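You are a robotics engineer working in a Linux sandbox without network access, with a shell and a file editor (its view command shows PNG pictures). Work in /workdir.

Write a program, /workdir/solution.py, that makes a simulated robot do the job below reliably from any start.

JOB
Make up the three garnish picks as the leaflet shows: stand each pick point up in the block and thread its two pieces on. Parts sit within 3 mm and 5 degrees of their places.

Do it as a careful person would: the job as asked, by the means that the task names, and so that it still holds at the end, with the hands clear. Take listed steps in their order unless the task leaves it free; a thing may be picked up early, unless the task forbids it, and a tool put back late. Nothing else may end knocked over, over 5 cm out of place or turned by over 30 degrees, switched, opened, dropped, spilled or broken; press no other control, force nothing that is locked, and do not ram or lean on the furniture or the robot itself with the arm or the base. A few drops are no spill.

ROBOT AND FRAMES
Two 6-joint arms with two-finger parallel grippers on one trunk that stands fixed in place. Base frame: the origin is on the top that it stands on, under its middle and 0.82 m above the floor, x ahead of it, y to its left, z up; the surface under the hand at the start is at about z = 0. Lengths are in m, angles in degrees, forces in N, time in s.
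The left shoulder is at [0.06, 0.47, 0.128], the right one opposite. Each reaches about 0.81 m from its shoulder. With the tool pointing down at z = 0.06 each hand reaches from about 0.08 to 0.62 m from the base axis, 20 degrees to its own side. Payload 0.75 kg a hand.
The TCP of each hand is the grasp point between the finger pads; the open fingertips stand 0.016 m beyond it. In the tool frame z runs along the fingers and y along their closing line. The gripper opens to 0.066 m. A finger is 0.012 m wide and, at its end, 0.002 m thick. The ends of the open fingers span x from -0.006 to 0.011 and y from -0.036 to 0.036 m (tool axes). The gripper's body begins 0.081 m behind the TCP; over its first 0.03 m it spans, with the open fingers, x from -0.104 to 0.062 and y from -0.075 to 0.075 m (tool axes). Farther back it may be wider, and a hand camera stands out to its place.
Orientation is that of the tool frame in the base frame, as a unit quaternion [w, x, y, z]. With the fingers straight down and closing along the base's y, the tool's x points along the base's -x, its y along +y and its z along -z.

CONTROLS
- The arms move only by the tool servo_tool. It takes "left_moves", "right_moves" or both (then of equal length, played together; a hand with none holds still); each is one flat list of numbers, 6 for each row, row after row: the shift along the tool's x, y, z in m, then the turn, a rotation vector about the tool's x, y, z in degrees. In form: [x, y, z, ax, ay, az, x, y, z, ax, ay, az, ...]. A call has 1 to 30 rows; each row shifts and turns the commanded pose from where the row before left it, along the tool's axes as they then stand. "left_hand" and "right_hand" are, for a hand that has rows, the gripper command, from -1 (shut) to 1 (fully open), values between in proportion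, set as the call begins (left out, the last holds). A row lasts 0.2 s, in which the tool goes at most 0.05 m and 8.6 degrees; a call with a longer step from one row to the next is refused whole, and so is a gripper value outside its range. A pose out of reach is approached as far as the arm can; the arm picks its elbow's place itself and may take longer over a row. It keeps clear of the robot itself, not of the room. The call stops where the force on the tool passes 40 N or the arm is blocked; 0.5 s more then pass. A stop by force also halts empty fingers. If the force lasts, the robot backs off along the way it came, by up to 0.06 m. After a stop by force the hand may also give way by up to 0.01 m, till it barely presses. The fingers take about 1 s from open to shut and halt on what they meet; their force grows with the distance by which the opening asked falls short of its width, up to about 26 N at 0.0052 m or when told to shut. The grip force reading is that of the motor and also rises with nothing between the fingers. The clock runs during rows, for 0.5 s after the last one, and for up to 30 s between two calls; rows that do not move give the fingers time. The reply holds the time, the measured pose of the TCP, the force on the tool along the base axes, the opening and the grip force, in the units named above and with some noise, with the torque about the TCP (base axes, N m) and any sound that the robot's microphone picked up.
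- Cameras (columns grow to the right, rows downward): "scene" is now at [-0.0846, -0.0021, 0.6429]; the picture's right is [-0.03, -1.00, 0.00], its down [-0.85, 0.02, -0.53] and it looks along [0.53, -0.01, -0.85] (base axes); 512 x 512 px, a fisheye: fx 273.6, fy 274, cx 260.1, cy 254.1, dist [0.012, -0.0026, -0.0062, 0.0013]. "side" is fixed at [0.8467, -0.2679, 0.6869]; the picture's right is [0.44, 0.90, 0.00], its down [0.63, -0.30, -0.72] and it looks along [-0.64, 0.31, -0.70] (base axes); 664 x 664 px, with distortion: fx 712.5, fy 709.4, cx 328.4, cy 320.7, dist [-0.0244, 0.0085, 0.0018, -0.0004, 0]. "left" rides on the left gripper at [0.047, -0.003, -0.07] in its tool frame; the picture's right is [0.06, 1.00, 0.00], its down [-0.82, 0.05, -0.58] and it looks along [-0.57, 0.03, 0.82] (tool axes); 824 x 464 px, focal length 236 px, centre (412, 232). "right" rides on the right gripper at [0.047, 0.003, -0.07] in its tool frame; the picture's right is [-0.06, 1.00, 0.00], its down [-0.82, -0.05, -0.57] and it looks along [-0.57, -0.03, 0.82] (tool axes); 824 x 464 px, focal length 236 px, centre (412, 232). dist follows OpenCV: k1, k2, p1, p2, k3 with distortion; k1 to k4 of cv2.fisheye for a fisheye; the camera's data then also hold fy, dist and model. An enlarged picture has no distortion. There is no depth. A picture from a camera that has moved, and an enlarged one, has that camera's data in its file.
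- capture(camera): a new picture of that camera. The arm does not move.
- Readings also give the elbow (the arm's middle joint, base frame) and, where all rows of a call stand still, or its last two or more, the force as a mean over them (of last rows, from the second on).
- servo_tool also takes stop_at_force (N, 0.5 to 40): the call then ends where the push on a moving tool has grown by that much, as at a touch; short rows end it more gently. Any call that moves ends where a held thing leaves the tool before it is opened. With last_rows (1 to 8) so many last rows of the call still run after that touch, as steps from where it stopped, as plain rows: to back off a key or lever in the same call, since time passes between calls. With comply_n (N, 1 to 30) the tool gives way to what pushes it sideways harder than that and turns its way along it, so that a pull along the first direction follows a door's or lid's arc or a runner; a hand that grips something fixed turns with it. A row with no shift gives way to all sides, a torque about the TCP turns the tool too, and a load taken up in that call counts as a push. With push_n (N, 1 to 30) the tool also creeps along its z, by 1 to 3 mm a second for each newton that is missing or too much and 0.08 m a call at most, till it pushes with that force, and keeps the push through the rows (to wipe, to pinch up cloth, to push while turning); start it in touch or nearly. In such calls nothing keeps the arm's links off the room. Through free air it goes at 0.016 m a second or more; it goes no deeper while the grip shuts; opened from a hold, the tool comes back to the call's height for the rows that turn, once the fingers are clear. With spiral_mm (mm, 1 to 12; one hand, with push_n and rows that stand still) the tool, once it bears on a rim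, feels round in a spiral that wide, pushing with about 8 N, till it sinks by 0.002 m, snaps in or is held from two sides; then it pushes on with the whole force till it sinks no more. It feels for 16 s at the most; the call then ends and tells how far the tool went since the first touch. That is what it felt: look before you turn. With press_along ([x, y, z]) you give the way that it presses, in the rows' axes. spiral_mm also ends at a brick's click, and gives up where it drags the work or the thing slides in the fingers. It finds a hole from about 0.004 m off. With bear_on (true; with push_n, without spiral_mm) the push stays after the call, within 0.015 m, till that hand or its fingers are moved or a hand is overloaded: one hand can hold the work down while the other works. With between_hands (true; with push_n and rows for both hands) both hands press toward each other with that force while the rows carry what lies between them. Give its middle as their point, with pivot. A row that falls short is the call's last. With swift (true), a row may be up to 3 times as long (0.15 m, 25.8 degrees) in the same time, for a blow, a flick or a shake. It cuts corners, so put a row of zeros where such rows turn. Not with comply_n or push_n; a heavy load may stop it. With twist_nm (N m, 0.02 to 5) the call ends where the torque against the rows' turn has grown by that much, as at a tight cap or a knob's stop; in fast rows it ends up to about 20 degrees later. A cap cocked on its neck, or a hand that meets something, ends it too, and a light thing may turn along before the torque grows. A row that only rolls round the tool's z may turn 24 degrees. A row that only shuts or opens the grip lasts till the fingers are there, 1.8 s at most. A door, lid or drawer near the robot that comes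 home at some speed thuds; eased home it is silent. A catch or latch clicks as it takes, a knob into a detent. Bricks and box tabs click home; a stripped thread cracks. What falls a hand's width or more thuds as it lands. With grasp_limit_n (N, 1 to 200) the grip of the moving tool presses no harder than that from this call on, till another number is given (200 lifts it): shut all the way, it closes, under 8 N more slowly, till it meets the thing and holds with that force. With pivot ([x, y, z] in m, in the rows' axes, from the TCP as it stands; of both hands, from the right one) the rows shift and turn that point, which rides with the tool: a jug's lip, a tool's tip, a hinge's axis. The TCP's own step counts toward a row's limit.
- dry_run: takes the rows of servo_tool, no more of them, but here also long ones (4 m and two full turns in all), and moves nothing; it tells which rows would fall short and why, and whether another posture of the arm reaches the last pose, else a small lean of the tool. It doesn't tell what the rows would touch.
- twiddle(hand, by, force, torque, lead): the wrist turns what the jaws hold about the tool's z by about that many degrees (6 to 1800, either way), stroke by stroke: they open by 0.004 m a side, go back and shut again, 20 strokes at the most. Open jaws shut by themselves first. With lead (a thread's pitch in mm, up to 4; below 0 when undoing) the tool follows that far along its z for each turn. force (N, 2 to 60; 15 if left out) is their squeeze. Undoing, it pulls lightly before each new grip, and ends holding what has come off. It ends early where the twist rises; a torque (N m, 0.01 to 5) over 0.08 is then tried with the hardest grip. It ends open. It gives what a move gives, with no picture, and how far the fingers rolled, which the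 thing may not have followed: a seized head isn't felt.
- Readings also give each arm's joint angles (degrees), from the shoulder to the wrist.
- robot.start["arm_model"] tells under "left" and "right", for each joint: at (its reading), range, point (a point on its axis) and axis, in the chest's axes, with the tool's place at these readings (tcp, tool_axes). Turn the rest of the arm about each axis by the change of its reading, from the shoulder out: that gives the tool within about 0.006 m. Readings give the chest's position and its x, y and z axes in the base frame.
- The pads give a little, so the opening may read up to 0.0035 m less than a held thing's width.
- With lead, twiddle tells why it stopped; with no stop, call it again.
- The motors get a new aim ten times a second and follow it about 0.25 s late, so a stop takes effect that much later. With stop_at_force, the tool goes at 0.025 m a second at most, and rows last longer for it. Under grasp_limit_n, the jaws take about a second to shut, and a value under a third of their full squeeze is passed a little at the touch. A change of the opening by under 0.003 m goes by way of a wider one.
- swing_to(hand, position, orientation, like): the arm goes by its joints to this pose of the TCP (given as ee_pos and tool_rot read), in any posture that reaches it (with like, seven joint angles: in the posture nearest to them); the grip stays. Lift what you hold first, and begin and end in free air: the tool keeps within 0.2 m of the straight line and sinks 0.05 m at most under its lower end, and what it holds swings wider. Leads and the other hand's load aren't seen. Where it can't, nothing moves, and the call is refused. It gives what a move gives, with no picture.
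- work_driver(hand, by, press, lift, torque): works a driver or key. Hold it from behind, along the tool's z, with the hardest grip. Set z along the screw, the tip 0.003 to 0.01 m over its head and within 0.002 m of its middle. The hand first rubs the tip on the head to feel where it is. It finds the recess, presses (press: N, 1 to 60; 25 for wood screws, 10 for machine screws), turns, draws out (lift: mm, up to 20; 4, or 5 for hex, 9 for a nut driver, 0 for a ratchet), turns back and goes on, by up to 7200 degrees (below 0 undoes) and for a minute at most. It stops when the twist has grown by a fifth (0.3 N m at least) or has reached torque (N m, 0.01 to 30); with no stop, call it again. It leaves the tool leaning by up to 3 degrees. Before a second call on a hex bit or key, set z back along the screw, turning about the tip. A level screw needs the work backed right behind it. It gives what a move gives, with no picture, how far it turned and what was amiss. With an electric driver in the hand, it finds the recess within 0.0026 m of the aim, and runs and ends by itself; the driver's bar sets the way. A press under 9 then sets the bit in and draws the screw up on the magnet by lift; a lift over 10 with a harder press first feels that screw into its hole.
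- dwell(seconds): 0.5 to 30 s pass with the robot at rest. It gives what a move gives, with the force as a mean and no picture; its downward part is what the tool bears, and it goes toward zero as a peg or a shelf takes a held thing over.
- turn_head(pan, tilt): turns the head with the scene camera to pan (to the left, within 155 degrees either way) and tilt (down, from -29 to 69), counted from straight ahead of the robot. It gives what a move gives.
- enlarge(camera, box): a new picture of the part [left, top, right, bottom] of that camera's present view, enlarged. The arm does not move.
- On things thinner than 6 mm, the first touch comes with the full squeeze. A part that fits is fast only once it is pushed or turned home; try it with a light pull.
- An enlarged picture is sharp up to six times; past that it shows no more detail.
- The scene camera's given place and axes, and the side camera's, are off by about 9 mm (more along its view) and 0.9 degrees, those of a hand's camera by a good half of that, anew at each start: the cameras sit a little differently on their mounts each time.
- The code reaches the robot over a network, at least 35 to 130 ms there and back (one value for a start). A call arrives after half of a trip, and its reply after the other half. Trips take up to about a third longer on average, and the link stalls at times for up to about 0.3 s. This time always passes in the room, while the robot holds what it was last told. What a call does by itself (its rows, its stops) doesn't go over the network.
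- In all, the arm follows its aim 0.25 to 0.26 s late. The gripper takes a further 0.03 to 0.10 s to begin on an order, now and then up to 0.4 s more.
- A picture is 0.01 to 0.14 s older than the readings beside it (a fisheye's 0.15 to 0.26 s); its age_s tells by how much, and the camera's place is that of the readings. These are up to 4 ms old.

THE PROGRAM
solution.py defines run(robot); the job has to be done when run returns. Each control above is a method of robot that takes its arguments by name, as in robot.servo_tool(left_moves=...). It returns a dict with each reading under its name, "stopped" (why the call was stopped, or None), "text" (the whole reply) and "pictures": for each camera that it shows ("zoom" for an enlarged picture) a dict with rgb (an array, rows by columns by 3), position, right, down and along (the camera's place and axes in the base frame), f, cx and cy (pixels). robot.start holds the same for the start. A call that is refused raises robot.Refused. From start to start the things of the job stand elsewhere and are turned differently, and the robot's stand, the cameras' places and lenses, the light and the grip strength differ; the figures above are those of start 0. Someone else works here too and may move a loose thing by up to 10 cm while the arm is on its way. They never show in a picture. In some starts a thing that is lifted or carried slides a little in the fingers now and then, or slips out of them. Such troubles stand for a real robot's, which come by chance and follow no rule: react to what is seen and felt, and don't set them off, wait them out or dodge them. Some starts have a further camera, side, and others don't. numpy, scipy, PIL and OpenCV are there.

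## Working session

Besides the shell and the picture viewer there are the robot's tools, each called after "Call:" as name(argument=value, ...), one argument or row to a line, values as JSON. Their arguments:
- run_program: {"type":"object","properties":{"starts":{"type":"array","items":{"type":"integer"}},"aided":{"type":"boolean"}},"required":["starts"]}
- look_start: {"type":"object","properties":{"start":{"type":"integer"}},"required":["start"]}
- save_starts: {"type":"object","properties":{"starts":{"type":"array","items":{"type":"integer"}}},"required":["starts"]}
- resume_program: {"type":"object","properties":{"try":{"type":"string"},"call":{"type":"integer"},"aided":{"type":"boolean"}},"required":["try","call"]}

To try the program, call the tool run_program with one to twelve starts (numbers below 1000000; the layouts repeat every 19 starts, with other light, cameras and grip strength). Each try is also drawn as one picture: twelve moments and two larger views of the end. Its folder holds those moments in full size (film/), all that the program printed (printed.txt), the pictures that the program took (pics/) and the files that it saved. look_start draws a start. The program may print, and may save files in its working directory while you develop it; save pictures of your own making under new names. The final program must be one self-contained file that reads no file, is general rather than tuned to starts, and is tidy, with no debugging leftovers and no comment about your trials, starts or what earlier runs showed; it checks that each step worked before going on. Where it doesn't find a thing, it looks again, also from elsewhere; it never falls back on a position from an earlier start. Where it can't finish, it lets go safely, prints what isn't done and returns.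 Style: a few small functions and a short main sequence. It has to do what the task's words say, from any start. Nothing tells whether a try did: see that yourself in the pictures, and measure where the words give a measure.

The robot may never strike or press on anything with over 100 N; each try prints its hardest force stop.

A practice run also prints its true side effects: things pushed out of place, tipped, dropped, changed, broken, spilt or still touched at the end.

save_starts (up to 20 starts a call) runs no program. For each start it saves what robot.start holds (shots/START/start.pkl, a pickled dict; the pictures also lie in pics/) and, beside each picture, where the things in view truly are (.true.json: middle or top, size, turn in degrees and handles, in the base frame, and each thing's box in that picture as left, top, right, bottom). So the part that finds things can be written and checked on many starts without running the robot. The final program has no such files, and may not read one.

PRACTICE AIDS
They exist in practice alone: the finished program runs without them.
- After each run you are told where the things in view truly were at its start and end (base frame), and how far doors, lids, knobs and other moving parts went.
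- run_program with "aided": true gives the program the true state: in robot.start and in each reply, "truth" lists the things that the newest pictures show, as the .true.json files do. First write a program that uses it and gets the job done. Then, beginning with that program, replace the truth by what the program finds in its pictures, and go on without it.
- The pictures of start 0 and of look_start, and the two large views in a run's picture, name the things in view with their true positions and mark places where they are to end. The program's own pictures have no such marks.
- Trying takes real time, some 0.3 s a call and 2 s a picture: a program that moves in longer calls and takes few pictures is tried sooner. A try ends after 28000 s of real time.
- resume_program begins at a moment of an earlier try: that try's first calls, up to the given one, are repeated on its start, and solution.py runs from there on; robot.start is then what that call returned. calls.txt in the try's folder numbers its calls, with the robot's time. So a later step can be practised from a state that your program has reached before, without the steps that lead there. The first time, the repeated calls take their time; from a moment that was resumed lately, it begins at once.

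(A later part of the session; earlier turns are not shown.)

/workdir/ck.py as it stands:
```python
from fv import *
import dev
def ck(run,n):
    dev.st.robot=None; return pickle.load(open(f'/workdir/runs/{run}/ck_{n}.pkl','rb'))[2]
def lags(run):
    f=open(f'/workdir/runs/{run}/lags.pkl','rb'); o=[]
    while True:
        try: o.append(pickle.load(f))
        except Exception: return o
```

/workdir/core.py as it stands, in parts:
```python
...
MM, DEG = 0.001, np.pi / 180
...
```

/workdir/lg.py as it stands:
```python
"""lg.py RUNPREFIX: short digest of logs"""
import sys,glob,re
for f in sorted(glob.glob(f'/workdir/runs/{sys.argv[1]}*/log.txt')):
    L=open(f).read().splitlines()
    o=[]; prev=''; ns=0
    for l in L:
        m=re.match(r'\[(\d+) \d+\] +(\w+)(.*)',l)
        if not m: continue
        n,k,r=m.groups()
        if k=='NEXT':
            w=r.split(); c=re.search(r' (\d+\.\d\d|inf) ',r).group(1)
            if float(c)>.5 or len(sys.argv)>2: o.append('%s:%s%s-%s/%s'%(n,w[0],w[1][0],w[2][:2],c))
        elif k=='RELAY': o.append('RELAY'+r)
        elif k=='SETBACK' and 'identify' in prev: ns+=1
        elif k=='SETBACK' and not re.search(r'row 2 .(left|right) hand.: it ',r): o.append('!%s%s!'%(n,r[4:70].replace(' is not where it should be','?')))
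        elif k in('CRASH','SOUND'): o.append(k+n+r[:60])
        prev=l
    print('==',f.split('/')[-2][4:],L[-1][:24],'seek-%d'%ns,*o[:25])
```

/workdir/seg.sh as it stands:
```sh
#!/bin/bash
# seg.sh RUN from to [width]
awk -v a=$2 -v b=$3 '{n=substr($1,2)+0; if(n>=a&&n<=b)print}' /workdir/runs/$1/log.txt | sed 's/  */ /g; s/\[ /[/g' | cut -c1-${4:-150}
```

Call:
run_program(
  starts=[58,62,77,81,96,60,61,65,66,68,71,72],
  aided=true,
)

```text
start 58: the program ran to its end; ended at 844 s after 415 calls; force stops 0; side effects: none; picture: runs/025_start58/film.png
truly, at the start (base frame, m): pick block middle [0.155, 0.141, 0.023], turned 94.0 degrees; bamboo pick middle [0.294, 0.179, 0.016], turned -91.0 degrees; green olive middle [0.326, -0.081, 0.023], turned -59.0 degrees; black olive middle [0.311, 0.012, 0.022], turned 75.0 degrees; bamboo pick middle [0.294, 0.221, 0.016], turned -91.0 degrees; pitted cherry middle [0.299, 0.13, 0.02], turned -50.0 degrees; pitted cherry middle [0.317, -0.228, 0.011], turned -22.0 degrees; bamboo pick middle [0.295, 0.263, 0.016], turned -91.0 degrees; pearl onion middle [0.245, 0.059, 0.02], turned 157.0 degrees; green olive middle [0.203, -0.053, 0.023], turned 127.0 degrees; teal garnish board middle [0.294, 0.033, 0.005], turned -91.0 degrees; garnish leaflet middle [0.616, 0.035, 0.133], turned -71.0 degrees; top tool unit drawer middle [0.18, -0.022, -0.128], slid to 0.0 (shut 0.0, open 0.475)
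truly, at the end (base frame, m): pick block middle [0.155, 0.141, 0.023], turned 94.0 degrees; bamboo pick middle [0.133, 0.21, 0.076], turned 94.0 degrees; green olive middle [0.146, 0.07, 0.063], turned 162.0 degrees; black olive middle [0.141, 0.07, 0.088], turned 88.0 degrees; bamboo pick middle [0.139, 0.14, 0.076], turned 94.0 degrees; pitted cherry middle [0.14, 0.14, 0.06], turned -5.0 degrees; pitted cherry middle [0.138, 0.14, 0.08], turned 154.0 degrees; bamboo pick middle [0.144, 0.07, 0.076], turned 94.0 degrees; pearl onion middle [0.134, 0.21, 0.06], turned -139.0 degrees; green olive middle [0.132, 0.209, 0.083], turned 148.0 degrees; tumbler middle [0.245, -0.49, 0.046], turned -90.0 degrees; shot glass middle [0.235, 0.63, 0.03], turned -90.0 degrees; coaster middle [0.26, -0.61, 0.003], turned -90.0 degrees; shot glass middle [0.235, 0.71, 0.03], turned -90.0 degrees; coaster middle [0.25, -0.74, 0.003], turned -70.0 degrees; soda button middle [0.065, -0.74, 0.041], slid to -0.0 (shut 0.0, open 0.004)
truly, parts that move: top tool unit drawer slides from 0 (shut) to 475 (open) mm: 0 at the start, 0 to 0 on the way, 0 at the end; soda button slides from 0 (shut) to 4 (open) mm: -0 at the start, -0 to -0 on the way, -0 at the end; second tool unit drawer slides from 0 (shut) to 475 (open) mm: 0 at the start, 0 to 0 on the way, 0 at the end
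Martini: done
Manhattan: done
Gibson: done

start 62: the program ran to its end; ended at 862 s after 401 calls; force stops 0; side effects: none; picture: runs/025_start62/film.png
truly, at the start (base frame, m): pick block middle [0.159, 0.039, 0.023], turned 98.0 degrees; bamboo pick middle [0.297, 0.168, 0.016], turned -89.0 degrees; green olive middle [0.357, 0.091, 0.023], turned 69.0 degrees; black olive middle [0.291, -0.01, 0.022], turned -114.0 degrees; bamboo pick middle [0.296, 0.21, 0.016], turned -89.0 degrees; pitted cherry middle [0.158, -0.22, 0.01], turned -39.0 degrees; pitted cherry middle [0.229, -0.196, 0.02], turned 131.0 degrees; bamboo pick middle [0.296, 0.252, 0.016], turned -89.0 degrees; pearl onion middle [0.317, -0.239, 0.01], turned 22.0 degrees; green olive middle [0.277, 0.127, 0.023], turned -135.0 degrees; teal garnish board middle [0.302, 0.022, 0.005], turned -89.0 degrees; garnish leaflet middle [0.616, -0.111, 0.133], turned -101.0 degrees; tumbler middle [0.245, -0.49, 0.046], turned -90.0 degrees; top tool unit drawer middle [0.18, -0.022, -0.128], slid to 0.0 (shut 0.0, open 0.475)
truly, at the end (base frame, m): pick block middle [0.159, 0.039, 0.023], turned 97.0 degrees; bamboo pick middle [0.152, -0.033, 0.076], turned 97.0 degrees; green olive middle [0.153, -0.032, 0.063], turned 158.0 degrees; black olive middle [0.15, -0.033, 0.088], turned -78.0 degrees; bamboo pick middle [0.143, 0.036, 0.076], turned 98.0 degrees; pitted cherry middle [0.145, 0.037, 0.06], turned 40.0 degrees; pitted cherry middle [0.143, 0.037, 0.08], turned 54.0 degrees; bamboo pick middle [0.132, 0.106, 0.076], turned 97.0 degrees; pearl onion middle [0.133, 0.107, 0.06], turned 53.0 degrees; green olive middle [0.129, 0.106, 0.083], turned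 -82.0 degrees; tumbler middle [0.245, -0.49, 0.046], turned -90.0 degrees; shot glass middle [0.235, 0.63, 0.03], turned -90.0 degrees; coaster middle [0.26, -0.61, 0.003], turned -90.0 degrees; shot glass middle [0.235, 0.71, 0.03], turned -90.0 degrees; coaster middle [0.25, -0.74, 0.003], turned -70.0 degrees; soda button middle [0.065, -0.74, 0.041], slid to -0.0 (shut 0.0, open 0.004)
truly, parts that move: top tool unit drawer slides from 0 (shut) to 475 (open) mm: 0 at the start, 0 to 0 on the way, 0 at the end; soda button slides from 0 (shut) to 4 (open) mm: -0 at the start, -0 to -0 on the way, -0 at the end
Martini: done
Manhattan: done
Gibson: done

start 77: the program ran to its end; ended at 875 s after 435 calls; force stops 0; side effects: none; picture: runs/025_start77/film.png
truly, at the start (base frame, m): pick block middle [0.155, 0.141, 0.023], turned 94.0 degrees; bamboo pick middle [0.294, 0.179, 0.016], turned -91.0 degrees; green olive middle [0.326, -0.081, 0.023], turned -59.0 degrees; black olive middle [0.311, 0.012, 0.022], turned 75.0 degrees; bamboo pick middle [0.294, 0.221, 0.016], turned -91.0 degrees; pitted cherry middle [0.299, 0.13, 0.02], turned -50.0 degrees; pitted cherry middle [0.317, -0.228, 0.011], turned -22.0 degrees; bamboo pick middle [0.295, 0.263, 0.016], turned -91.0 degrees; pearl onion middle [0.245, 0.059, 0.02], turned 157.0 degrees; green olive middle [0.203, -0.053, 0.023], turned 127.0 degrees; teal garnish board middle [0.294, 0.033, 0.005], turned -91.0 degrees; garnish leaflet middle [0.616, 0.035, 0.133], turned -71.0 degrees; top tool unit drawer middle [0.18, -0.022, -0.128], slid to 0.0 (shut 0.0, open 0.475)
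truly, at the end (base frame, m): pick block middle [0.155, 0.141, 0.023], turned 94.0 degrees; bamboo pick middle [0.132, 0.21, 0.076], turned 94.0 degrees; green olive middle [0.13, 0.211, 0.083], turned -40.0 degrees; black olive middle [0.139, 0.07, 0.088], turned 61.0 degrees; bamboo pick middle [0.143, 0.071, 0.076], turned 94.0 degrees; pitted cherry middle [0.139, 0.14, 0.06], turned 16.0 degrees; pitted cherry middle [0.137, 0.141, 0.08], turned -28.0 degrees; bamboo pick middle [0.138, 0.14, 0.076], turned 94.0 degrees; pearl onion middle [0.134, 0.209, 0.06], turned -144.0 degrees; green olive middle [0.144, 0.071, 0.063], turned 141.0 degrees; tumbler middle [0.245, -0.49, 0.046], turned -90.0 degrees; shot glass middle [0.235, 0.63, 0.03], turned -90.0 degrees; coaster middle [0.26, -0.61, 0.003], turned -90.0 degrees; shot glass middle [0.235, 0.71, 0.03], turned -90.0 degrees; coaster middle [0.25, -0.74, 0.003], turned -70.0 degrees; soda button middle [0.065, -0.74, 0.041], slid to -0.0 (shut 0.0, open 0.004)
truly, parts that move: top tool unit drawer slides from 0 (shut) to 475 (open) mm: 0 at the start, 0 to 0 on the way, 0 at the end; soda button slides from 0 (shut) to 4 (open) mm: -0 at the start, -0 to -0 on the way, -0 at the end; second tool unit drawer slides from 0 (shut) to 475 (open) mm: 0 at the start, 0 to 0 on the way, 0 at the end
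Martini: done
Manhattan: done
Gibson: done

start 81: the program ran to its end; ended at 806 s after 389 calls; force stops 0; side effects: none; picture: runs/025_start81/film.png
truly, at the start (base frame, m): pick block middle [0.159, 0.039, 0.023], turned 98.0 degrees; bamboo pick middle [0.297, 0.168, 0.016], turned -89.0 degrees; green olive middle [0.357, 0.091, 0.023], turned 69.0 degrees; black olive middle [0.291, -0.01, 0.022], turned -114.0 degrees; bamboo pick middle [0.296, 0.21, 0.016], turned -89.0 degrees; pitted cherry middle [0.158, -0.22, 0.01], turned -39.0 degrees; pitted cherry middle [0.229, -0.196, 0.02], turned 131.0 degrees; bamboo pick middle [0.296, 0.252, 0.016], turned -89.0 degrees; pearl onion middle [0.317, -0.239, 0.01], turned 22.0 degrees; green olive middle [0.277, 0.127, 0.023], turned -135.0 degrees; teal garnish board middle [0.302, 0.022, 0.005], turned -89.0 degrees; garnish leaflet middle [0.616, -0.111, 0.133], turned -101.0 degrees; top tool unit drawer middle [0.18, -0.022, -0.128], slid to 0.0 (shut 0.0, open 0.475); tumbler middle [0.245, -0.49, 0.046], turned -90.0 degrees
truly, at the end (base frame, m): pick block middle [0.159, 0.039, 0.023], turned 97.0 degrees; bamboo pick middle [0.133, 0.106, 0.076], turned 97.0 degrees; green olive middle [0.131, 0.107, 0.083], turned 64.0 degrees; black olive middle [0.15, -0.034, 0.088], turned -100.0 degrees; bamboo pick middle [0.141, 0.037, 0.076], turned 97.0 degrees; pitted cherry middle [0.143, 0.037, 0.06], turned -95.0 degrees; pitted cherry middle [0.139, 0.037, 0.08], turned -139.0 degrees; bamboo pick middle [0.151, -0.033, 0.076], turned 97.0 degrees; pearl onion middle [0.134, 0.106, 0.06], turned 51.0 degrees; green olive middle [0.152, -0.032, 0.063], turned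 -55.0 degrees; tumbler middle [0.245, -0.49, 0.046], turned -90.0 degrees; shot glass middle [0.235, 0.63, 0.03], turned -90.0 degrees; coaster middle [0.26, -0.61, 0.003], turned -90.0 degrees; shot glass middle [0.235, 0.71, 0.03], turned -90.0 degrees; coaster middle [0.25, -0.74, 0.003], turned -70.0 degrees; soda button middle [0.065, -0.74, 0.041], slid to -0.0 (shut 0.0, open 0.004)
truly, parts that move: top tool unit drawer slides from 0 (shut) to 475 (open) mm: 0 at the start, 0 to 0 on the way, 0 at the end; soda button slides from 0 (shut) to 4 (open) mm: -0 at the start, -0 to -0 on the way, -0 at the end; second tool unit drawer slides from 0 (shut) to 475 (open) mm: 0 at the start, 0 to 0 on the way, 0 at the end
Martini: done
Manhattan: done
Gibson: done

start 96: the program ran to its end; ended at 1310 s after 663 calls; force stops 0; side effects: none; picture: runs/025_start96/film.png
truly, at the start (base frame, m): pick block middle [0.155, 0.141, 0.023], turned 94.0 degrees; bamboo pick middle [0.294, 0.179, 0.016], turned -91.0 degrees; green olive middle [0.326, -0.081, 0.023], turned -59.0 degrees; black olive middle [0.311, 0.012, 0.022], turned 75.0 degrees; bamboo pick middle [0.294, 0.221, 0.016], turned -91.0 degrees; pitted cherry middle [0.299, 0.13, 0.02], turned -50.0 degrees; pitted cherry middle [0.317, -0.228, 0.011], turned -22.0 degrees; bamboo pick middle [0.295, 0.263, 0.016], turned -91.0 degrees; pearl onion middle [0.245, 0.059, 0.02], turned 157.0 degrees; green olive middle [0.203, -0.053, 0.023], turned 127.0 degrees; teal garnish board middle [0.294, 0.033, 0.005], turned -91.0 degrees; garnish leaflet middle [0.616, 0.035, 0.133], turned -71.0 degrees; top tool unit drawer middle [0.18, -0.022, -0.128], slid to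 0.0 (shut 0.0, open 0.475)
truly, at the end (base frame, m): pick block middle [0.153, 0.141, 0.018], turned 91.0 degrees; bamboo pick middle [0.143, 0.211, 0.073], turned 92.0 degrees; green olive middle [0.142, 0.211, 0.08], turned -159.0 degrees; black olive middle [0.145, 0.07, 0.085], turned 94.0 degrees; bamboo pick middle [0.144, 0.141, 0.073], turned 91.0 degrees; pitted cherry middle [0.144, 0.14, 0.057], turned 1.0 degrees; pitted cherry middle [0.143, 0.14, 0.077], turned 3.0 degrees; bamboo pick middle [0.146, 0.071, 0.073], turned 91.0 degrees; pearl onion middle [0.143, 0.21, 0.057], turned -122.0 degrees; green olive middle [0.144, 0.071, 0.06], turned 138.0 degrees; tumbler middle [0.245, -0.49, 0.046], turned -90.0 degrees; shot glass middle [0.235, 0.63, 0.03], turned -90.0 degrees; coaster middle [0.26, -0.61, 0.003], turned -90.0 degrees; shot glass middle [0.235, 0.71, 0.03], turned -90.0 degrees; coaster middle [0.25, -0.74, 0.003], turned -70.0 degrees; soda button middle [0.065, -0.74, 0.041], slid to -0.0 (shut 0.0, open 0.004)
truly, parts that move: top tool unit drawer slides from 0 (shut) to 475 (open) mm: 0 at the start, 0 to 0 on the way, 0 at the end; soda button slides from 0 (shut) to 4 (open) mm: -0 at the start, -0 to -0 on the way, -0 at the end; second tool unit drawer slides from 0 (shut) to 475 (open) mm: 0 at the start, 0 to 0 on the way, 0 at the end
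Martini: done
Manhattan: done
Gibson: done

start 60: the program ran to its end; ended at 803 s after 396 calls; force stops 0; side effects: none; picture: runs/025_start60/film.png
truly, at the start (base frame, m): pick block middle [0.259, 0.041, 0.027], turned -7.0 degrees; bamboo pick middle [0.287, 0.166, 0.016], turned -90.0 degrees; green olive middle [0.208, -0.059, 0.023], turned -162.0 degrees; black olive middle [0.14, -0.144, 0.012], turned -169.0 degrees; bamboo pick middle [0.287, 0.208, 0.016], turned -90.0 degrees; pitted cherry middle [0.31, -0.09, 0.02], turned -167.0 degrees; pitted cherry middle [0.177, -0.117, 0.01], turned -94.0 degrees; bamboo pick middle [0.287, 0.25, 0.016], turned -90.0 degrees; pearl onion middle [0.151, -0.1, 0.01], turned 1.0 degrees; green olive middle [0.165, -0.218, 0.013], turned -108.0 degrees; teal garnish board middle [0.29, 0.02, 0.005], turned -90.0 degrees; garnish leaflet middle [0.572, -0.046, 0.133], turned -73.0 degrees; top tool unit drawer middle [0.18, -0.022, -0.128], slid to 0.0 (shut 0.0, open 0.475)
truly, at the end (base frame, m): pick block middle [0.259, 0.041, 0.027], turned -7.0 degrees; bamboo pick middle [0.189, 0.057, 0.081], turned 173.0 degrees; green olive middle [0.189, 0.057, 0.068], turned -91.0 degrees; black olive middle [0.189, 0.058, 0.093], turned -115.0 degrees; bamboo pick middle [0.328, 0.04, 0.083], turned 174.0 degrees; pitted cherry middle [0.26, 0.048, 0.066], turned 175.0 degrees; pitted cherry middle [0.259, 0.049, 0.086], turned -97.0 degrees; bamboo pick middle [0.259, 0.049, 0.082], turned 173.0 degrees; pearl onion middle [0.329, 0.039, 0.067], turned 36.0 degrees; green olive middle [0.328, 0.039, 0.09], turned -90.0 degrees; tumbler middle [0.245, -0.49, 0.046], turned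 -90.0 degrees; shot glass middle [0.235, 0.63, 0.03], turned -90.0 degrees; coaster middle [0.26, -0.61, 0.003], turned -90.0 degrees; shot glass middle [0.235, 0.71, 0.03], turned -90.0 degrees; coaster middle [0.25, -0.74, 0.003], turned -70.0 degrees; soda button middle [0.065, -0.74, 0.041], slid to -0.0 (shut 0.0, open 0.004)
truly, parts that move: top tool unit drawer slides from 0 (shut) to 475 (open) mm: 0 at the start, 0 to 0 on the way, 0 at the end; soda button slides from 0 (shut) to 4 (open) mm: -0 at the start, -0 to -0 on the way, -0 at the end; second tool unit drawer slides from 0 (shut) to 475 (open) mm: 0 at the start, 0 to 0 on the way, 0 at the end
Martini: done
Manhattan: done
Gibson: done

start 61: the program ran to its end; ended at 782 s after 409 calls; force stops 0; side effects: none; picture: runs/025_start61/film.png
truly, at the start (base frame, m): pick block middle [0.175, -0.209, 0.025], turned 178.0 degrees; bamboo pick middle [0.287, 0.016, 0.016], turned -90.0 degrees; green olive middle [0.409, -0.163, 0.009], turned -69.0 degrees; black olive middle [0.269, -0.407, 0.012], turned -117.0 degrees; bamboo pick middle [0.287, 0.058, 0.016], turned -90.0 degrees; pitted cherry middle [0.208, -0.008, 0.02], turned -106.0 degrees; pitted cherry middle [0.311, -0.021, 0.02], turned -59.0 degrees; bamboo pick middle [0.287, 0.1, 0.016], turned -90.0 degrees; pearl onion middle [0.216, -0.396, 0.01], turned 166.0 degrees; green olive middle [0.159, -0.366, 0.013], turned -163.0 degrees; shot glass middle [0.235, 0.48, 0.03], turned -90.0 degrees; shot glass middle [0.235, 0.56, 0.03], turned -90.0 degrees; tumbler middle [0.245, -0.64, 0.046], turned -90.0 degrees; teal garnish board middle [0.29, -0.13, 0.005], turned -90.0 degrees;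 coaster middle [0.26, -0.76, 0.003], turned -90.0 degrees; garnish leaflet middle [0.621, -0.055, 0.133], turned -99.0 degrees
truly, at the end (base frame, m): pick block middle [0.175, -0.209, 0.025], turned 178.0 degrees; bamboo pick middle [0.241, -0.221, 0.084], turned 178.0 degrees; green olive middle [0.409, -0.163, 0.009], turned -69.0 degrees; black olive middle [0.269, -0.407, 0.012], turned -117.0 degrees; bamboo pick middle [0.101, -0.215, 0.075], turned 178.0 degrees; pitted cherry middle [0.171, -0.217, 0.064], turned -163.0 degrees; pitted cherry middle [0.311, -0.021, 0.02], turned -59.0 degrees; bamboo pick middle [0.171, -0.218, 0.08], turned 178.0 degrees; pearl onion middle [0.216, -0.396, 0.01], turned 166.0 degrees; green olive middle [0.159, -0.366, 0.013], turned -163.0 degrees; shot glass middle [0.235, 0.48, 0.03], turned -90.0 degrees; shot glass middle [0.235, 0.56, 0.03], turned -90.0 degrees; tumbler middle [0.245, -0.64, 0.046], turned -90.0 degrees; coaster middle [0.26, -0.76, 0.003], turned -90.0 degrees
truly, parts that move: top tool unit drawer slides from 0 (shut) to 475 (open) mm: 0 at the start, 0 to 0 on the way, 0 at the end; second tool unit drawer slides from 0 (shut) to 475 (open) mm: 0 at the start, 0 to 0 on the way, 0 at the end
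Giving up: the right hand does not come to its place.
Martini: not done, lacks green olive, black olive
Manhattan: not done, lacks cherry
Gibson: not done, lacks onion, green olive

start 65: the program ran to its end; ended at 545 s after 272 calls; force stops 0; side effects: none; picture: runs/025_start65/film.png
truly, at the start (base frame, m): pick block middle [0.285, -0.078, 0.028], turned 38.0 degrees; bamboo pick middle [0.3, 0.071, 0.016], turned -90.0 degrees; green olive middle [0.394, -0.265, 0.023], turned -57.0 degrees; black olive middle [0.219, -0.22, 0.022], turned 18.0 degrees; bamboo pick middle [0.3, 0.113, 0.016], turned -90.0 degrees; pitted cherry middle [0.139, -0.288, 0.01], turned -46.0 degrees; pitted cherry middle [0.293, -0.363, 0.01], turned -68.0 degrees; bamboo pick middle [0.3, 0.155, 0.016], turned -90.0 degrees; pearl onion middle [0.292, -0.387, 0.01], turned 85.0 degrees; green olive middle [0.28, -0.229, 0.023], turned -73.0 degrees; shot glass middle [0.235, 0.53, 0.03], turned -90.0 degrees; shot glass middle [0.235, 0.61, 0.03], turned -90.0 degrees; tumbler middle [0.245, -0.59, 0.046], turned -90.0 degrees
truly, at the end (base frame, m): pick block middle [0.285, -0.078, 0.028], turned 38.0 degrees; bamboo pick middle [0.336, -0.029, 0.083], turned 128.0 degrees; green olive middle [0.394, -0.265, 0.023], turned -57.0 degrees; black olive middle [0.219, -0.22, 0.022], turned 18.0 degrees; bamboo pick middle [0.225, -0.115, 0.083], turned -142.0 degrees; pitted cherry middle [0.139, -0.288, 0.01], turned -46.0 degrees; pitted cherry middle [0.293, -0.363, 0.01], turned -68.0 degrees; bamboo pick middle [0.281, -0.072, 0.083], turned 128.0 degrees; pearl onion middle [0.292, -0.387, 0.01], turned 85.0 degrees; green olive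 middle [0.28, -0.229, 0.023], turned -73.0 degrees; shot glass middle [0.235, 0.53, 0.03], turned -90.0 degrees; tumbler middle [0.245, -0.59, 0.046], turned -90.0 degrees; shot glass middle [0.235, 0.61, 0.03], turned -90.0 degrees; coaster middle [0.26, -0.71, 0.003], turned -90.0 degrees
truly, parts that move: top tool unit drawer slides from 0 (shut) to 475 (open) mm: 0 at the start, 0 to 0 on the way, 0 at the end; second tool unit drawer slides from 0 (shut) to 475 (open) mm: 0 at the start, 0 to 0 on the way, 0 at the end
Giving up: the green olive is not where it should be.
Martini: not done, lacks green olive, black olive
Manhattan: not done, lacks cherry, cherry
Gibson: not done, lacks onion, green olive

start 66: the program ran to its end; ended at 876 s after 410 calls; force stops 0; side effects: none; picture: runs/025_start66/film.png
truly, at the start (base frame, m): pick block middle [0.31, -0.18, 0.028], turned -90.0 degrees; bamboo pick middle [0.287, -0.034, 0.016], turned -90.0 degrees; green olive middle [0.398, -0.246, 0.013], turned -175.0 degrees; black olive middle [0.171, -0.123, 0.012], turned 44.0 degrees; bamboo pick middle [0.287, 0.008, 0.016], turned -90.0 degrees; pitted cherry middle [0.216, -0.481, 0.01], turned 99.0 degrees; pitted cherry middle [0.35, -0.335, 0.02], turned -41.0 degrees; bamboo pick middle [0.287, 0.05, 0.016], turned -90.0 degrees; pearl onion middle [0.181, -0.398, 0.01], turned 31.0 degrees; green olive middle [0.168, -0.238, 0.013], turned -33.0 degrees; shot glass middle [0.235, 0.43, 0.03], turned -90.0 degrees; shot glass middle [0.235, 0.51, 0.03], turned -90.0 degrees; teal garnish board middle [0.29, -0.18, 0.005], turned -90.0 degrees; garnish leaflet middle [0.644, -0.282, 0.133], turned -88.0 degrees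; tumbler middle [0.245, -0.69, 0.046], turned -90.0 degrees
truly, at the end (base frame, m): pick block middle [0.31, -0.181, 0.028], turned -90.0 degrees; bamboo pick middle [0.317, -0.251, 0.083], turned 0.0 degrees; green olive middle [0.319, -0.11, 0.07], turned -18.0 degrees; black olive middle [0.32, -0.112, 0.095], turned -162.0 degrees; bamboo pick middle [0.318, -0.111, 0.083], turned 180.0 degrees; pitted cherry middle [0.319, -0.181, 0.087], turned -70.0 degrees; pitted cherry middle [0.318, -0.181, 0.067], turned 116.0 degrees; bamboo pick middle [0.318, -0.181, 0.083], turned 180.0 degrees; pearl onion middle [0.318, -0.252, 0.067], turned -77.0 degrees; green olive middle [0.317, -0.251, 0.09], turned -76.0 degrees; shot glass middle [0.235, 0.43, 0.03], turned -90.0 degrees; shot glass middle [0.235, 0.51, 0.03], turned -90.0 degrees; tumbler middle [0.245, -0.69, 0.046], turned -90.0 degrees; teal garnish board middle [0.29, -0.18, 0.005], turned -90.0 degrees
truly, parts that move: top tool unit drawer slides from 0 (shut) to 475 (open) mm: 0 at the start, 0 to 0 on the way, 0 at the end; second tool unit drawer slides from 0 (shut) to 475 (open) mm: 0 at the start, 0 to 0 on the way, 0 at the end; third tool unit drawer slides from 0 (shut) to 475 (open) mm: 0 at the start, 0 to 0 on the way, 0 at the end
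Martini: done
Manhattan: done
Gibson: done

start 68: the program ran to its end; ended at 785 s after 386 calls; force stops 0; side effects: none; picture: runs/025_start68/film.png
truly, at the start (base frame, m): pick block middle [0.301, 0.049, 0.028], turned -86.0 degrees; bamboo pick middle [0.268, 0.193, 0.016], turned -86.0 degrees; green olive middle [0.175, -0.071, 0.009], turned 92.0 degrees; black olive middle [0.316, -0.153, 0.022], turned 3.0 degrees; bamboo pick middle [0.265, 0.235, 0.016], turned -86.0 degrees; pitted cherry middle [0.213, 0.099, 0.02], turned -77.0 degrees; pitted cherry middle [0.384, -0.167, 0.02], turned -23.0 degrees; bamboo pick middle [0.262, 0.277, 0.016], turned -86.0 degrees; pearl onion middle [0.215, 0.031, 0.02], turned -147.0 degrees; green olive middle [0.165, -0.246, 0.013], turned -45.0 degrees; teal garnish board middle [0.281, 0.048, 0.005], turned -86.0 degrees; garnish leaflet middle [0.654, -0.054, 0.133], turned -91.0 degrees; top tool unit drawer middle [0.18, -0.022, -0.128], slid to 0.0 (shut 0.0, open 0.475); tumbler middle [0.245, -0.49, 0.046], turned -90.0 degrees
truly, at the end (base frame, m): pick block middle [0.301, 0.049, 0.028], turned -86.0 degrees; bamboo pick middle [0.314, -0.02, 0.083], turned -86.0 degrees; green olive middle [0.314, -0.019, 0.09], turned 9.0 degrees; black olive middle [0.306, 0.119, 0.095], turned 71.0 degrees; bamboo pick middle [0.309, 0.05, 0.083], turned -86.0 degrees; pitted cherry middle [0.309, 0.05, 0.067], turned 10.0 degrees; pitted cherry middle [0.31, 0.049, 0.087], turned -23.0 degrees; bamboo pick middle [0.304, 0.119, 0.083], turned -86.0 degrees; pearl onion middle [0.315, -0.02, 0.067], turned -116.0 degrees; green olive middle [0.304, 0.119, 0.07], turned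 20.0 degrees; tumbler middle [0.245, -0.49, 0.046], turned -90.0 degrees; shot glass middle [0.235, 0.63, 0.03], turned -90.0 degrees; coaster middle [0.26, -0.61, 0.003], turned -90.0 degrees; shot glass middle [0.235, 0.71, 0.03], turned -90.0 degrees; coaster middle [0.25, -0.74, 0.003], turned -70.0 degrees; soda button middle [0.065, -0.74, 0.041], slid to -0.0 (shut 0.0, open 0.004)
truly, parts that move: top tool unit drawer slides from 0 (shut) to 475 (open) mm: 0 at the start, 0 to 0 on the way, 0 at the end; soda button slides from 0 (shut) to 4 (open) mm: -0 at the start, -0 to -0 on the way, -0 at the end; second tool unit drawer slides from 0 (shut) to 475 (open) mm: 0 at the start, 0 to 0 on the way, 0 at the end
Martini: done
Manhattan: done
Gibson: done

start 71: the program ran to its end; ended at 772 s after 393 calls; force stops 0; side effects: none; picture: runs/025_start71/film.png
truly, at the start (base frame, m): pick block middle [0.296, -0.094, 0.028], turned 165.0 degrees; bamboo pick middle [0.287, 0.016, 0.016], turned -90.0 degrees; green olive middle [0.323, -0.333, 0.023], turned 91.0 degrees; black olive middle [0.318, -0.433, 0.012], turned -114.0 degrees; bamboo pick middle [0.287, 0.058, 0.016], turned -90.0 degrees; pitted cherry middle [0.185, -0.396, 0.01], turned 94.0 degrees; pitted cherry middle [0.272, -0.213, 0.02], turned -75.0 degrees; bamboo pick middle [0.287, 0.1, 0.016], turned -90.0 degrees; pearl onion middle [0.163, -0.218, 0.01], turned 92.0 degrees; green olive middle [0.145, -0.267, 0.013], turned 173.0 degrees; shot glass middle [0.235, 0.48, 0.03], turned -90.0 degrees; shot glass middle [0.235, 0.56, 0.03], turned -90.0 degrees; tumbler middle [0.245, -0.64, 0.046], turned -90.0 degrees; coaster middle [0.26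, -0.76, 0.003], turned -90.0 degrees; teal garnish board middle [0.29, -0.13, 0.005], turned -90.0 degrees
truly, at the end (base frame, m): pick block middle [0.296, -0.094, 0.028], turned 165.0 degrees; bamboo pick middle [0.227, -0.084, 0.083], turned 165.0 degrees; green olive middle [0.361, -0.121, 0.07], turned 161.0 degrees; black olive middle [0.361, -0.12, 0.095], turned 5.0 degrees; bamboo pick middle [0.294, -0.102, 0.083], turned 165.0 degrees; pitted cherry middle [0.295, -0.102, 0.087], turned 41.0 degrees; pitted cherry middle [0.295, -0.103, 0.067], turned -96.0 degrees; bamboo pick middle [0.361, -0.12, 0.083], turned 166.0 degrees; pearl onion middle [0.227, -0.084, 0.067], turned 78.0 degrees; green olive middle [0.227, -0.085, 0.09], turned -100.0 degrees; shot glass middle [0.235, 0.48, 0.03], turned -90.0 degrees; shot glass middle [0.235, 0.56, 0.03], turned -90.0 degrees; tumbler middle [0.245, -0.64, 0.046], turned -90.0 degrees; coaster middle [0.26, -0.76, 0.003], turned -90.0 degrees
truly, parts that move: top tool unit drawer slides from 0 (shut) to 475 (open) mm: 0 at the start, 0 to 0 on the way, 0 at the end; second tool unit drawer slides from 0 (shut) to 475 (open) mm: 0 at the start, 0 to 0 on the way, 0 at the end; third tool unit drawer slides from 0 (shut) to 475 (open) mm: 0 at the start, 0 to 0 on the way, 0 at the end
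Martini: done
Manhattan: done
Gibson: done

start 72: the program ran to its end; ended at 867 s after 417 calls; force stops 0; side effects: none; picture: runs/025_start72/film.png
truly, at the start (base frame, m): pick block middle [0.31, 0.016, 0.028], turned -91.0 degrees; bamboo pick middle [0.291, 0.162, 0.016], turned -91.0 degrees; green olive middle [0.17, -0.184, 0.009], turned 53.0 degrees; black olive middle [0.136, 0.003, 0.012], turned -105.0 degrees; bamboo pick middle [0.292, 0.204, 0.016], turned -91.0 degrees; pitted cherry middle [0.234, 0.038, 0.02], turned 56.0 degrees; pitted cherry middle [0.307, -0.201, 0.02], turned -166.0 degrees; bamboo pick middle [0.293, 0.246, 0.016], turned -91.0 degrees; pearl onion middle [0.206, -0.093, 0.02], turned -37.0 degrees; green olive middle [0.158, -0.091, 0.013], turned -17.0 degrees; teal garnish board middle [0.29, 0.016, 0.005], turned -91.0 degrees; garnish leaflet middle [0.546, 0.089, 0.133], turned -101.0 degrees; tumbler middle [0.245, -0.49, 0.046], turned -90.0 degrees; top tool unit drawer middle [0.18, -0.022, -0.128], slid to 0.0 (shut 0.0, open 0.475)
truly, at the end (base frame, m): pick block middle [0.31, 0.016, 0.028], turned -91.0 degrees; bamboo pick middle [0.32, 0.085, 0.083], turned 179.0 degrees; green olive middle [0.316, -0.054, 0.09], turned -127.0 degrees; black olive middle [0.319, 0.086, 0.095], turned 154.0 degrees; bamboo pick middle [0.318, 0.015, 0.083], turned -91.0 degrees; pitted cherry middle [0.319, 0.014, 0.087], turned 121.0 degrees; pitted cherry middle [0.319, 0.014, 0.067], turned -161.0 degrees; bamboo pick middle [0.317, -0.055, 0.083], turned -91.0 degrees; pearl onion middle [0.317, -0.056, 0.067], turned -115.0 degrees; green olive middle [0.32, 0.087, 0.07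], turned -88.0 degrees; tumbler middle [0.245, -0.49, 0.046], turned -90.0 degrees; shot glass middle [0.235, 0.63, 0.03], turned -90.0 degrees; coaster middle [0.26, -0.61, 0.003], turned -90.0 degrees; shot glass middle [0.235, 0.71, 0.03], turned -90.0 degrees; coaster middle [0.25, -0.74, 0.003], turned -70.0 degrees; soda button middle [0.065, -0.74, 0.041], slid to -0.0 (shut 0.0, open 0.004)
truly, parts that move: top tool unit drawer slides from 0 (shut) to 475 (open) mm: 0 at the start, 0 to 0 on the way, 0 at the end; soda button slides from 0 (shut) to 4 (open) mm: -0 at the start, -0 to -0 on the way, -0 at the end
Martini: done
Manhattan: done
Gibson: done
```

```bash
cd /workdir && python lg.py 025
```

```text
== start58 [415 844] END cpu 84 MB  seek-0 !304 black olive?!
== start60 [396 803] END cpu 80 MB  seek-0
== start61 [409 782] END cpu 84 MB  seek-2 !176 block?! !246 right hand does not come to its place! !276 right hand does not come to its place! !306 right hand does not come to its place! !340 right hand does not come to its place! !372 right hand does not come to its place! !404 right hand does not come to its place!
== start62 [401 862] END cpu 81 MB  seek-0
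== start65 [272 545] END cpu 83 MB  seek-4 !201 green olive?! !214 green olive?! !227 green olive?! !241 green olive?! !255 green olive?! !269 green olive?!
== start66 [410 876] END cpu 92 MB  seek-0 !201 green olive?! 282:2r-on/1.19 !297 pick's point?! !396 pick's point?!
== start68 [386 785] END cpu 77 MB  seek-0 !106 block?!
== start71 [393 772] END cpu 77 MB  seek-0 368:1r-ch/0.60
== start72 [417 867] END cpu 85 MB  seek-2 !141 block?! !177 block?! !303 black olive?!
== start77 [435 875] END cpu 87 MB  seek-0 !366 cherry lies otherwise than it seemed! 376:1r-ch/0.55 !394 right hand does not come to its place!
== start81 [389 805] END cpu 82 MB  seek-0 !387 cherry?!
== start96 [663 1310] END cpu 126 M seek-60 !180 pick did not go into its socket! !213 pick did not go into its socket! !245 pick did not go into its socket! !268 pick does not go into its place! !283 left hand does not come to its place! !326 left hand does not come to its place! !370 pick did not go into its socket! !402 pick did not go into its socket! !623 cherry lies otherwise than it seemed!
```

```bash
cd /workdir && ./seg.sh 025_start61 225 250 130;./seg.sh 025_start61 255 280 130; ./seg.sh 025_start65 195 216 130; ./seg.sh 025_start96 155 215 130 | grep -v "identify\|not where"
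```

```text
[228 455] NEXT 0 right green olive 0.21 [0.17 -0.36 0.01] 30
[229 462] open 40.0 -> 40.1
[232 471] fit#84 sight<fetch green olive 0.68 [1.06 0.17 -2.01 -0.53 0.21 -11.13]
[232 471] fit#85 sight<fetch green olive 0.69 [0.05 -0.18 -0.23 0.67 -0.57 7.71]
[233 474] open 30.4 -> 31.2
[234 475] glide [0.41 -0.78 6.59] [0.38 0.24 0.07]
[246 496] SETBACK the right hand does not come to its place
[246 496] CHECKPOINT [1, 2, 1]
[257 505] fit#89 sight<identify green olive 0.63 [0.12 0.42 -1.94 0.67 -1.11 3.97]
[257 505] fit#90 sight<identify green olive 0.64 [0.49 -0.66 -1.18 0.9 -0.78 -30.57]
[257 505] NEXT 0 right green olive 0.12 [0.17 -0.36 0.01] 30
[258 513] open 40.0 -> 39.8
[261 521] fit#91 sight<fetch green olive 0.69 [1.07 -0.66 -2. -0.27 0.51 -0. ]
[261 521] fit#92 sight<fetch green olive 0.69 [0.05 -0.17 -0.19 0.76 -0.34 0. ]
[262 524] open 30.4 -> 29.9
[263 527] glide [-0.03 -0.52 -0.05] [0.11 -0.21 -0.32]
[263 527] settle [-0.03 -0.52 -0.05] [0.11 -0.21 -0.32]
[264 528] glide [-0.02 -0.62 20.95] [0.11 -0.21 -0.32]
[276 548] SETBACK the right hand does not come to its place
[277 551] glide [1.81 8.5 30.09] [-0.66 1.17 0.08]
[277 551] CHECKPOINT [1, 2, 1]
[198 422] NEXT 0 right green olive 0.01 [0.4 -0.26 0.02] 20
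[199 429] open 40.0 -> 39.9
[201 435] fit#72 sight<fetch green olive 0.00 [0.04 -0.05 0.04 12.18 5.85 3.47]
[201 435] fit#73 sight<fetch green olive 0.00 [0.05 -0.04 0.06 1.93 21.18 -11.55]
[201 435] SETBACK the green olive is not where it should be
[201 435] CHECKPOINT [1, 1, 1]
[211 442] fit#77 sight<identify green olive 0.55 [0.35 -1.23 -1.73 -0.16 -0.54 8.06]
[211 442] fit#78 sight<identify green olive 0.57 [1.19 -0.58 -1.51 0.27 -0.45 -42.5 ]
[211 442] NEXT 0 right green olive 0.01 [0.4 -0.26 0.02] 20
[212 450] open 40.0 -> 39.9
[214 455] fit#79 sight<fetch green olive 0.00 [0.02 -0.07 -0.03 2.03 7.06 -3.36]
[214 455] fit#80 sight<fetch green olive 0.00 [-0.02 -0.02 -0.03 1.84 6.87 -0.09]
[214 455] SETBACK the green olive is not where it should be
[214 455] CHECKPOINT [1, 1, 1]
[160 327] NEXT 2 left pick 0.07 [0.25 0.18 0.02] -40
[161 334] open 40.0 -> 39.9
[163 340] fit#64 sight<fetch pick 0.62 [1.53 0.16 -0.46 0.15 -0.77 -0.27]
[164 342] open 22.0 -> 22.1
[165 344] glide [-0.07 1.28 -0.72] [-0.21 0.3 -0.16]
[165 344] settle [-0.07 1.28 -0.72] [-0.21 0.3 -0.16]
[166 347] glide [0.52 0.19 1.03] [0.26 -0.21 0.18]
[168 351] settle [-0.26 -0.21 0.12] [-0.05 0.06 -0.3 ]
[169 353] open 0.0 -> 11.2
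[170 356] glide [-0.55 -0.11 -1.07] [-0.06 0.1 0.1 ]
[171 356] fit#65 sight<in_hand pick 0.66 [0.02 0.27 0.32 -0.01 -0.18 0.53]
[171 356] load [18.05 0.29 29.13] [-0.75 0. -0.66]
[173 366] carry tilt 40 [-52.27 -3.67 115.71 -31.15 92.56 128.88]
[174 366] fit#66 sight<in_hand pick 0.59 [-0.87 -0.48 0.61 0. 0.09 0.09]
[174 366] load [19.49 0.27 27.51] [-0.75 -0. -0.66]
[175 370] glide [-0.66 1.07 -1.28] [0.05 -0.22 0.02]
[176 370] fit#67 sight<confirm block 0.69 [0.17 -0.2 -0.12 0.01 0.04 -0.01]
[177 373] glide [0.08 -0.3 -0.94] [-0.01 0.16 -0.12]
[178 374] settle [0.6 0.18 -0.06] [-0.15 0.16 0.17]
[179 390] STOPPED servo_tool stopped in row 2 (left hand): it sank and bears again, or is held from two sides; the commanded pose 
[180 391] rest_at 1 [-0.1 -0. 0.1]
[180 391] SETBACK the left arm was stopped: stopped in row 2 (left hand): it sank and bears again, or is held from two sides; the 
[180 391] SETBACK the pick did not go into its socket
[181 396] glide [-0.59 -0.04 -0.42] [0.21 -0.09 0.07]
[205 424] carry tilt 40 [-52.54 -3.11 115.32 -31.34 92.75 128.88]
[206 424] fit#83 sight<in_hand pick 0.59 [-0.19 -1.38 -1.67 -0.34 -0.32 0.24]
[206 424] load [22.67 0.13 27.85] [-0.75 0. -0.66]
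[207 428] glide [0.34 -0.92 -0.19] [0.1 0.14 0.03]
[208 428] fit#84 sight<confirm block 0.68 [-0. 0. 0. -0. 0.01 -0. ]
[209 430] glide [0.86 0.78 0.27] [0.15 0.15 0.21]
[211 434] settle [0.42 0.04 0.35] [-0.1 -0.06 0.17]
[213 453] rest_at 1 [-0.1 -0. 0. ]
[213 453] SETBACK the pick did not go into its socket
[214 458] glide [-0.18 -0.51 0. ] [0.16 0.06 0.16]
```

```bash
cd /workdir && python fv.py 025_start65 -f -s540 72 025_start96 64 66 67 83 84; python - <<'EOF'
from ck import *
np.set_printoptions(precision=1,suppress=True,linewidth=200)
for l in lags('025_start65'):
    if 198<=l[0]<=215: print(l[0],l[1],l[2][1]/DEG,l[4]/DEG)
for l in lags('025_start61'):
    if 228<=l[0]<=277: print(l[0],l[1],l[2][1]/DEG,l[4]/DEG)
EOF
sed -n 199,203p runs/025_start65/calls.txt
```

```text
200 right [ 31.8  12.1 106.2   1.3  40.4   9.1] [ 31.7  12.2 106.3   1.5  40.1   9.3]
202 right [  0. -30. 100.   0. 110.   0.] [  0.7 -30.2 100.1  -0.4 109.9   0.9]
213 right [ 31.7  12.1 106.2   1.6  40.4   8.3] [ 31.8  12.2 106.    1.6  40.6   8.6]
215 right [  0. -30. 100.   0. 110.   0.] [ -0.1 -29.8  99.7  -0.  110.3  -0.4]
231 right [ 73.7 -14.8 144.9 -19.6  75.6 147.1] [ 73.7 -14.8 144.8 -19.5  75.7 147.2]
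234 right [ 74.5 -11.  147.3 -20.7  69.6 148.4] [ 73.9 -12.4 146.7 -20.3  71.2 147.2]
248 right [  0. -30. 100.   0. 110.   0.] [  1.4 -24.3  94.4   0.3 113.    0.1]
260 right [ 72.5 -14.1 144.4 -18.8  76.  148.5] [ 72.6 -13.6 144.7 -18.9  74.9 148.9]
263 right [ 73.3 -10.5 146.7 -20.   70.  149.5] [ 73.3 -10.4 146.7 -20.   70.1 149.2]
264 right [ 73.3  -6.2 148.2 -20.8  64.5 151.6] [ 73.3 -10.4 146.7 -20.   70.1 149.2]
277 right [ 73.4 -14.5 144.7 -19.3  75.7 147.5] [ 73.5 -18.2 140.4 -18.8  82.  145.2]
199 429.4 s servo_tool
200 435.0 s servo_tool
201 435.1 s enlarge
202 441.1 s servo_tool
203 441.9 s swing_to
```

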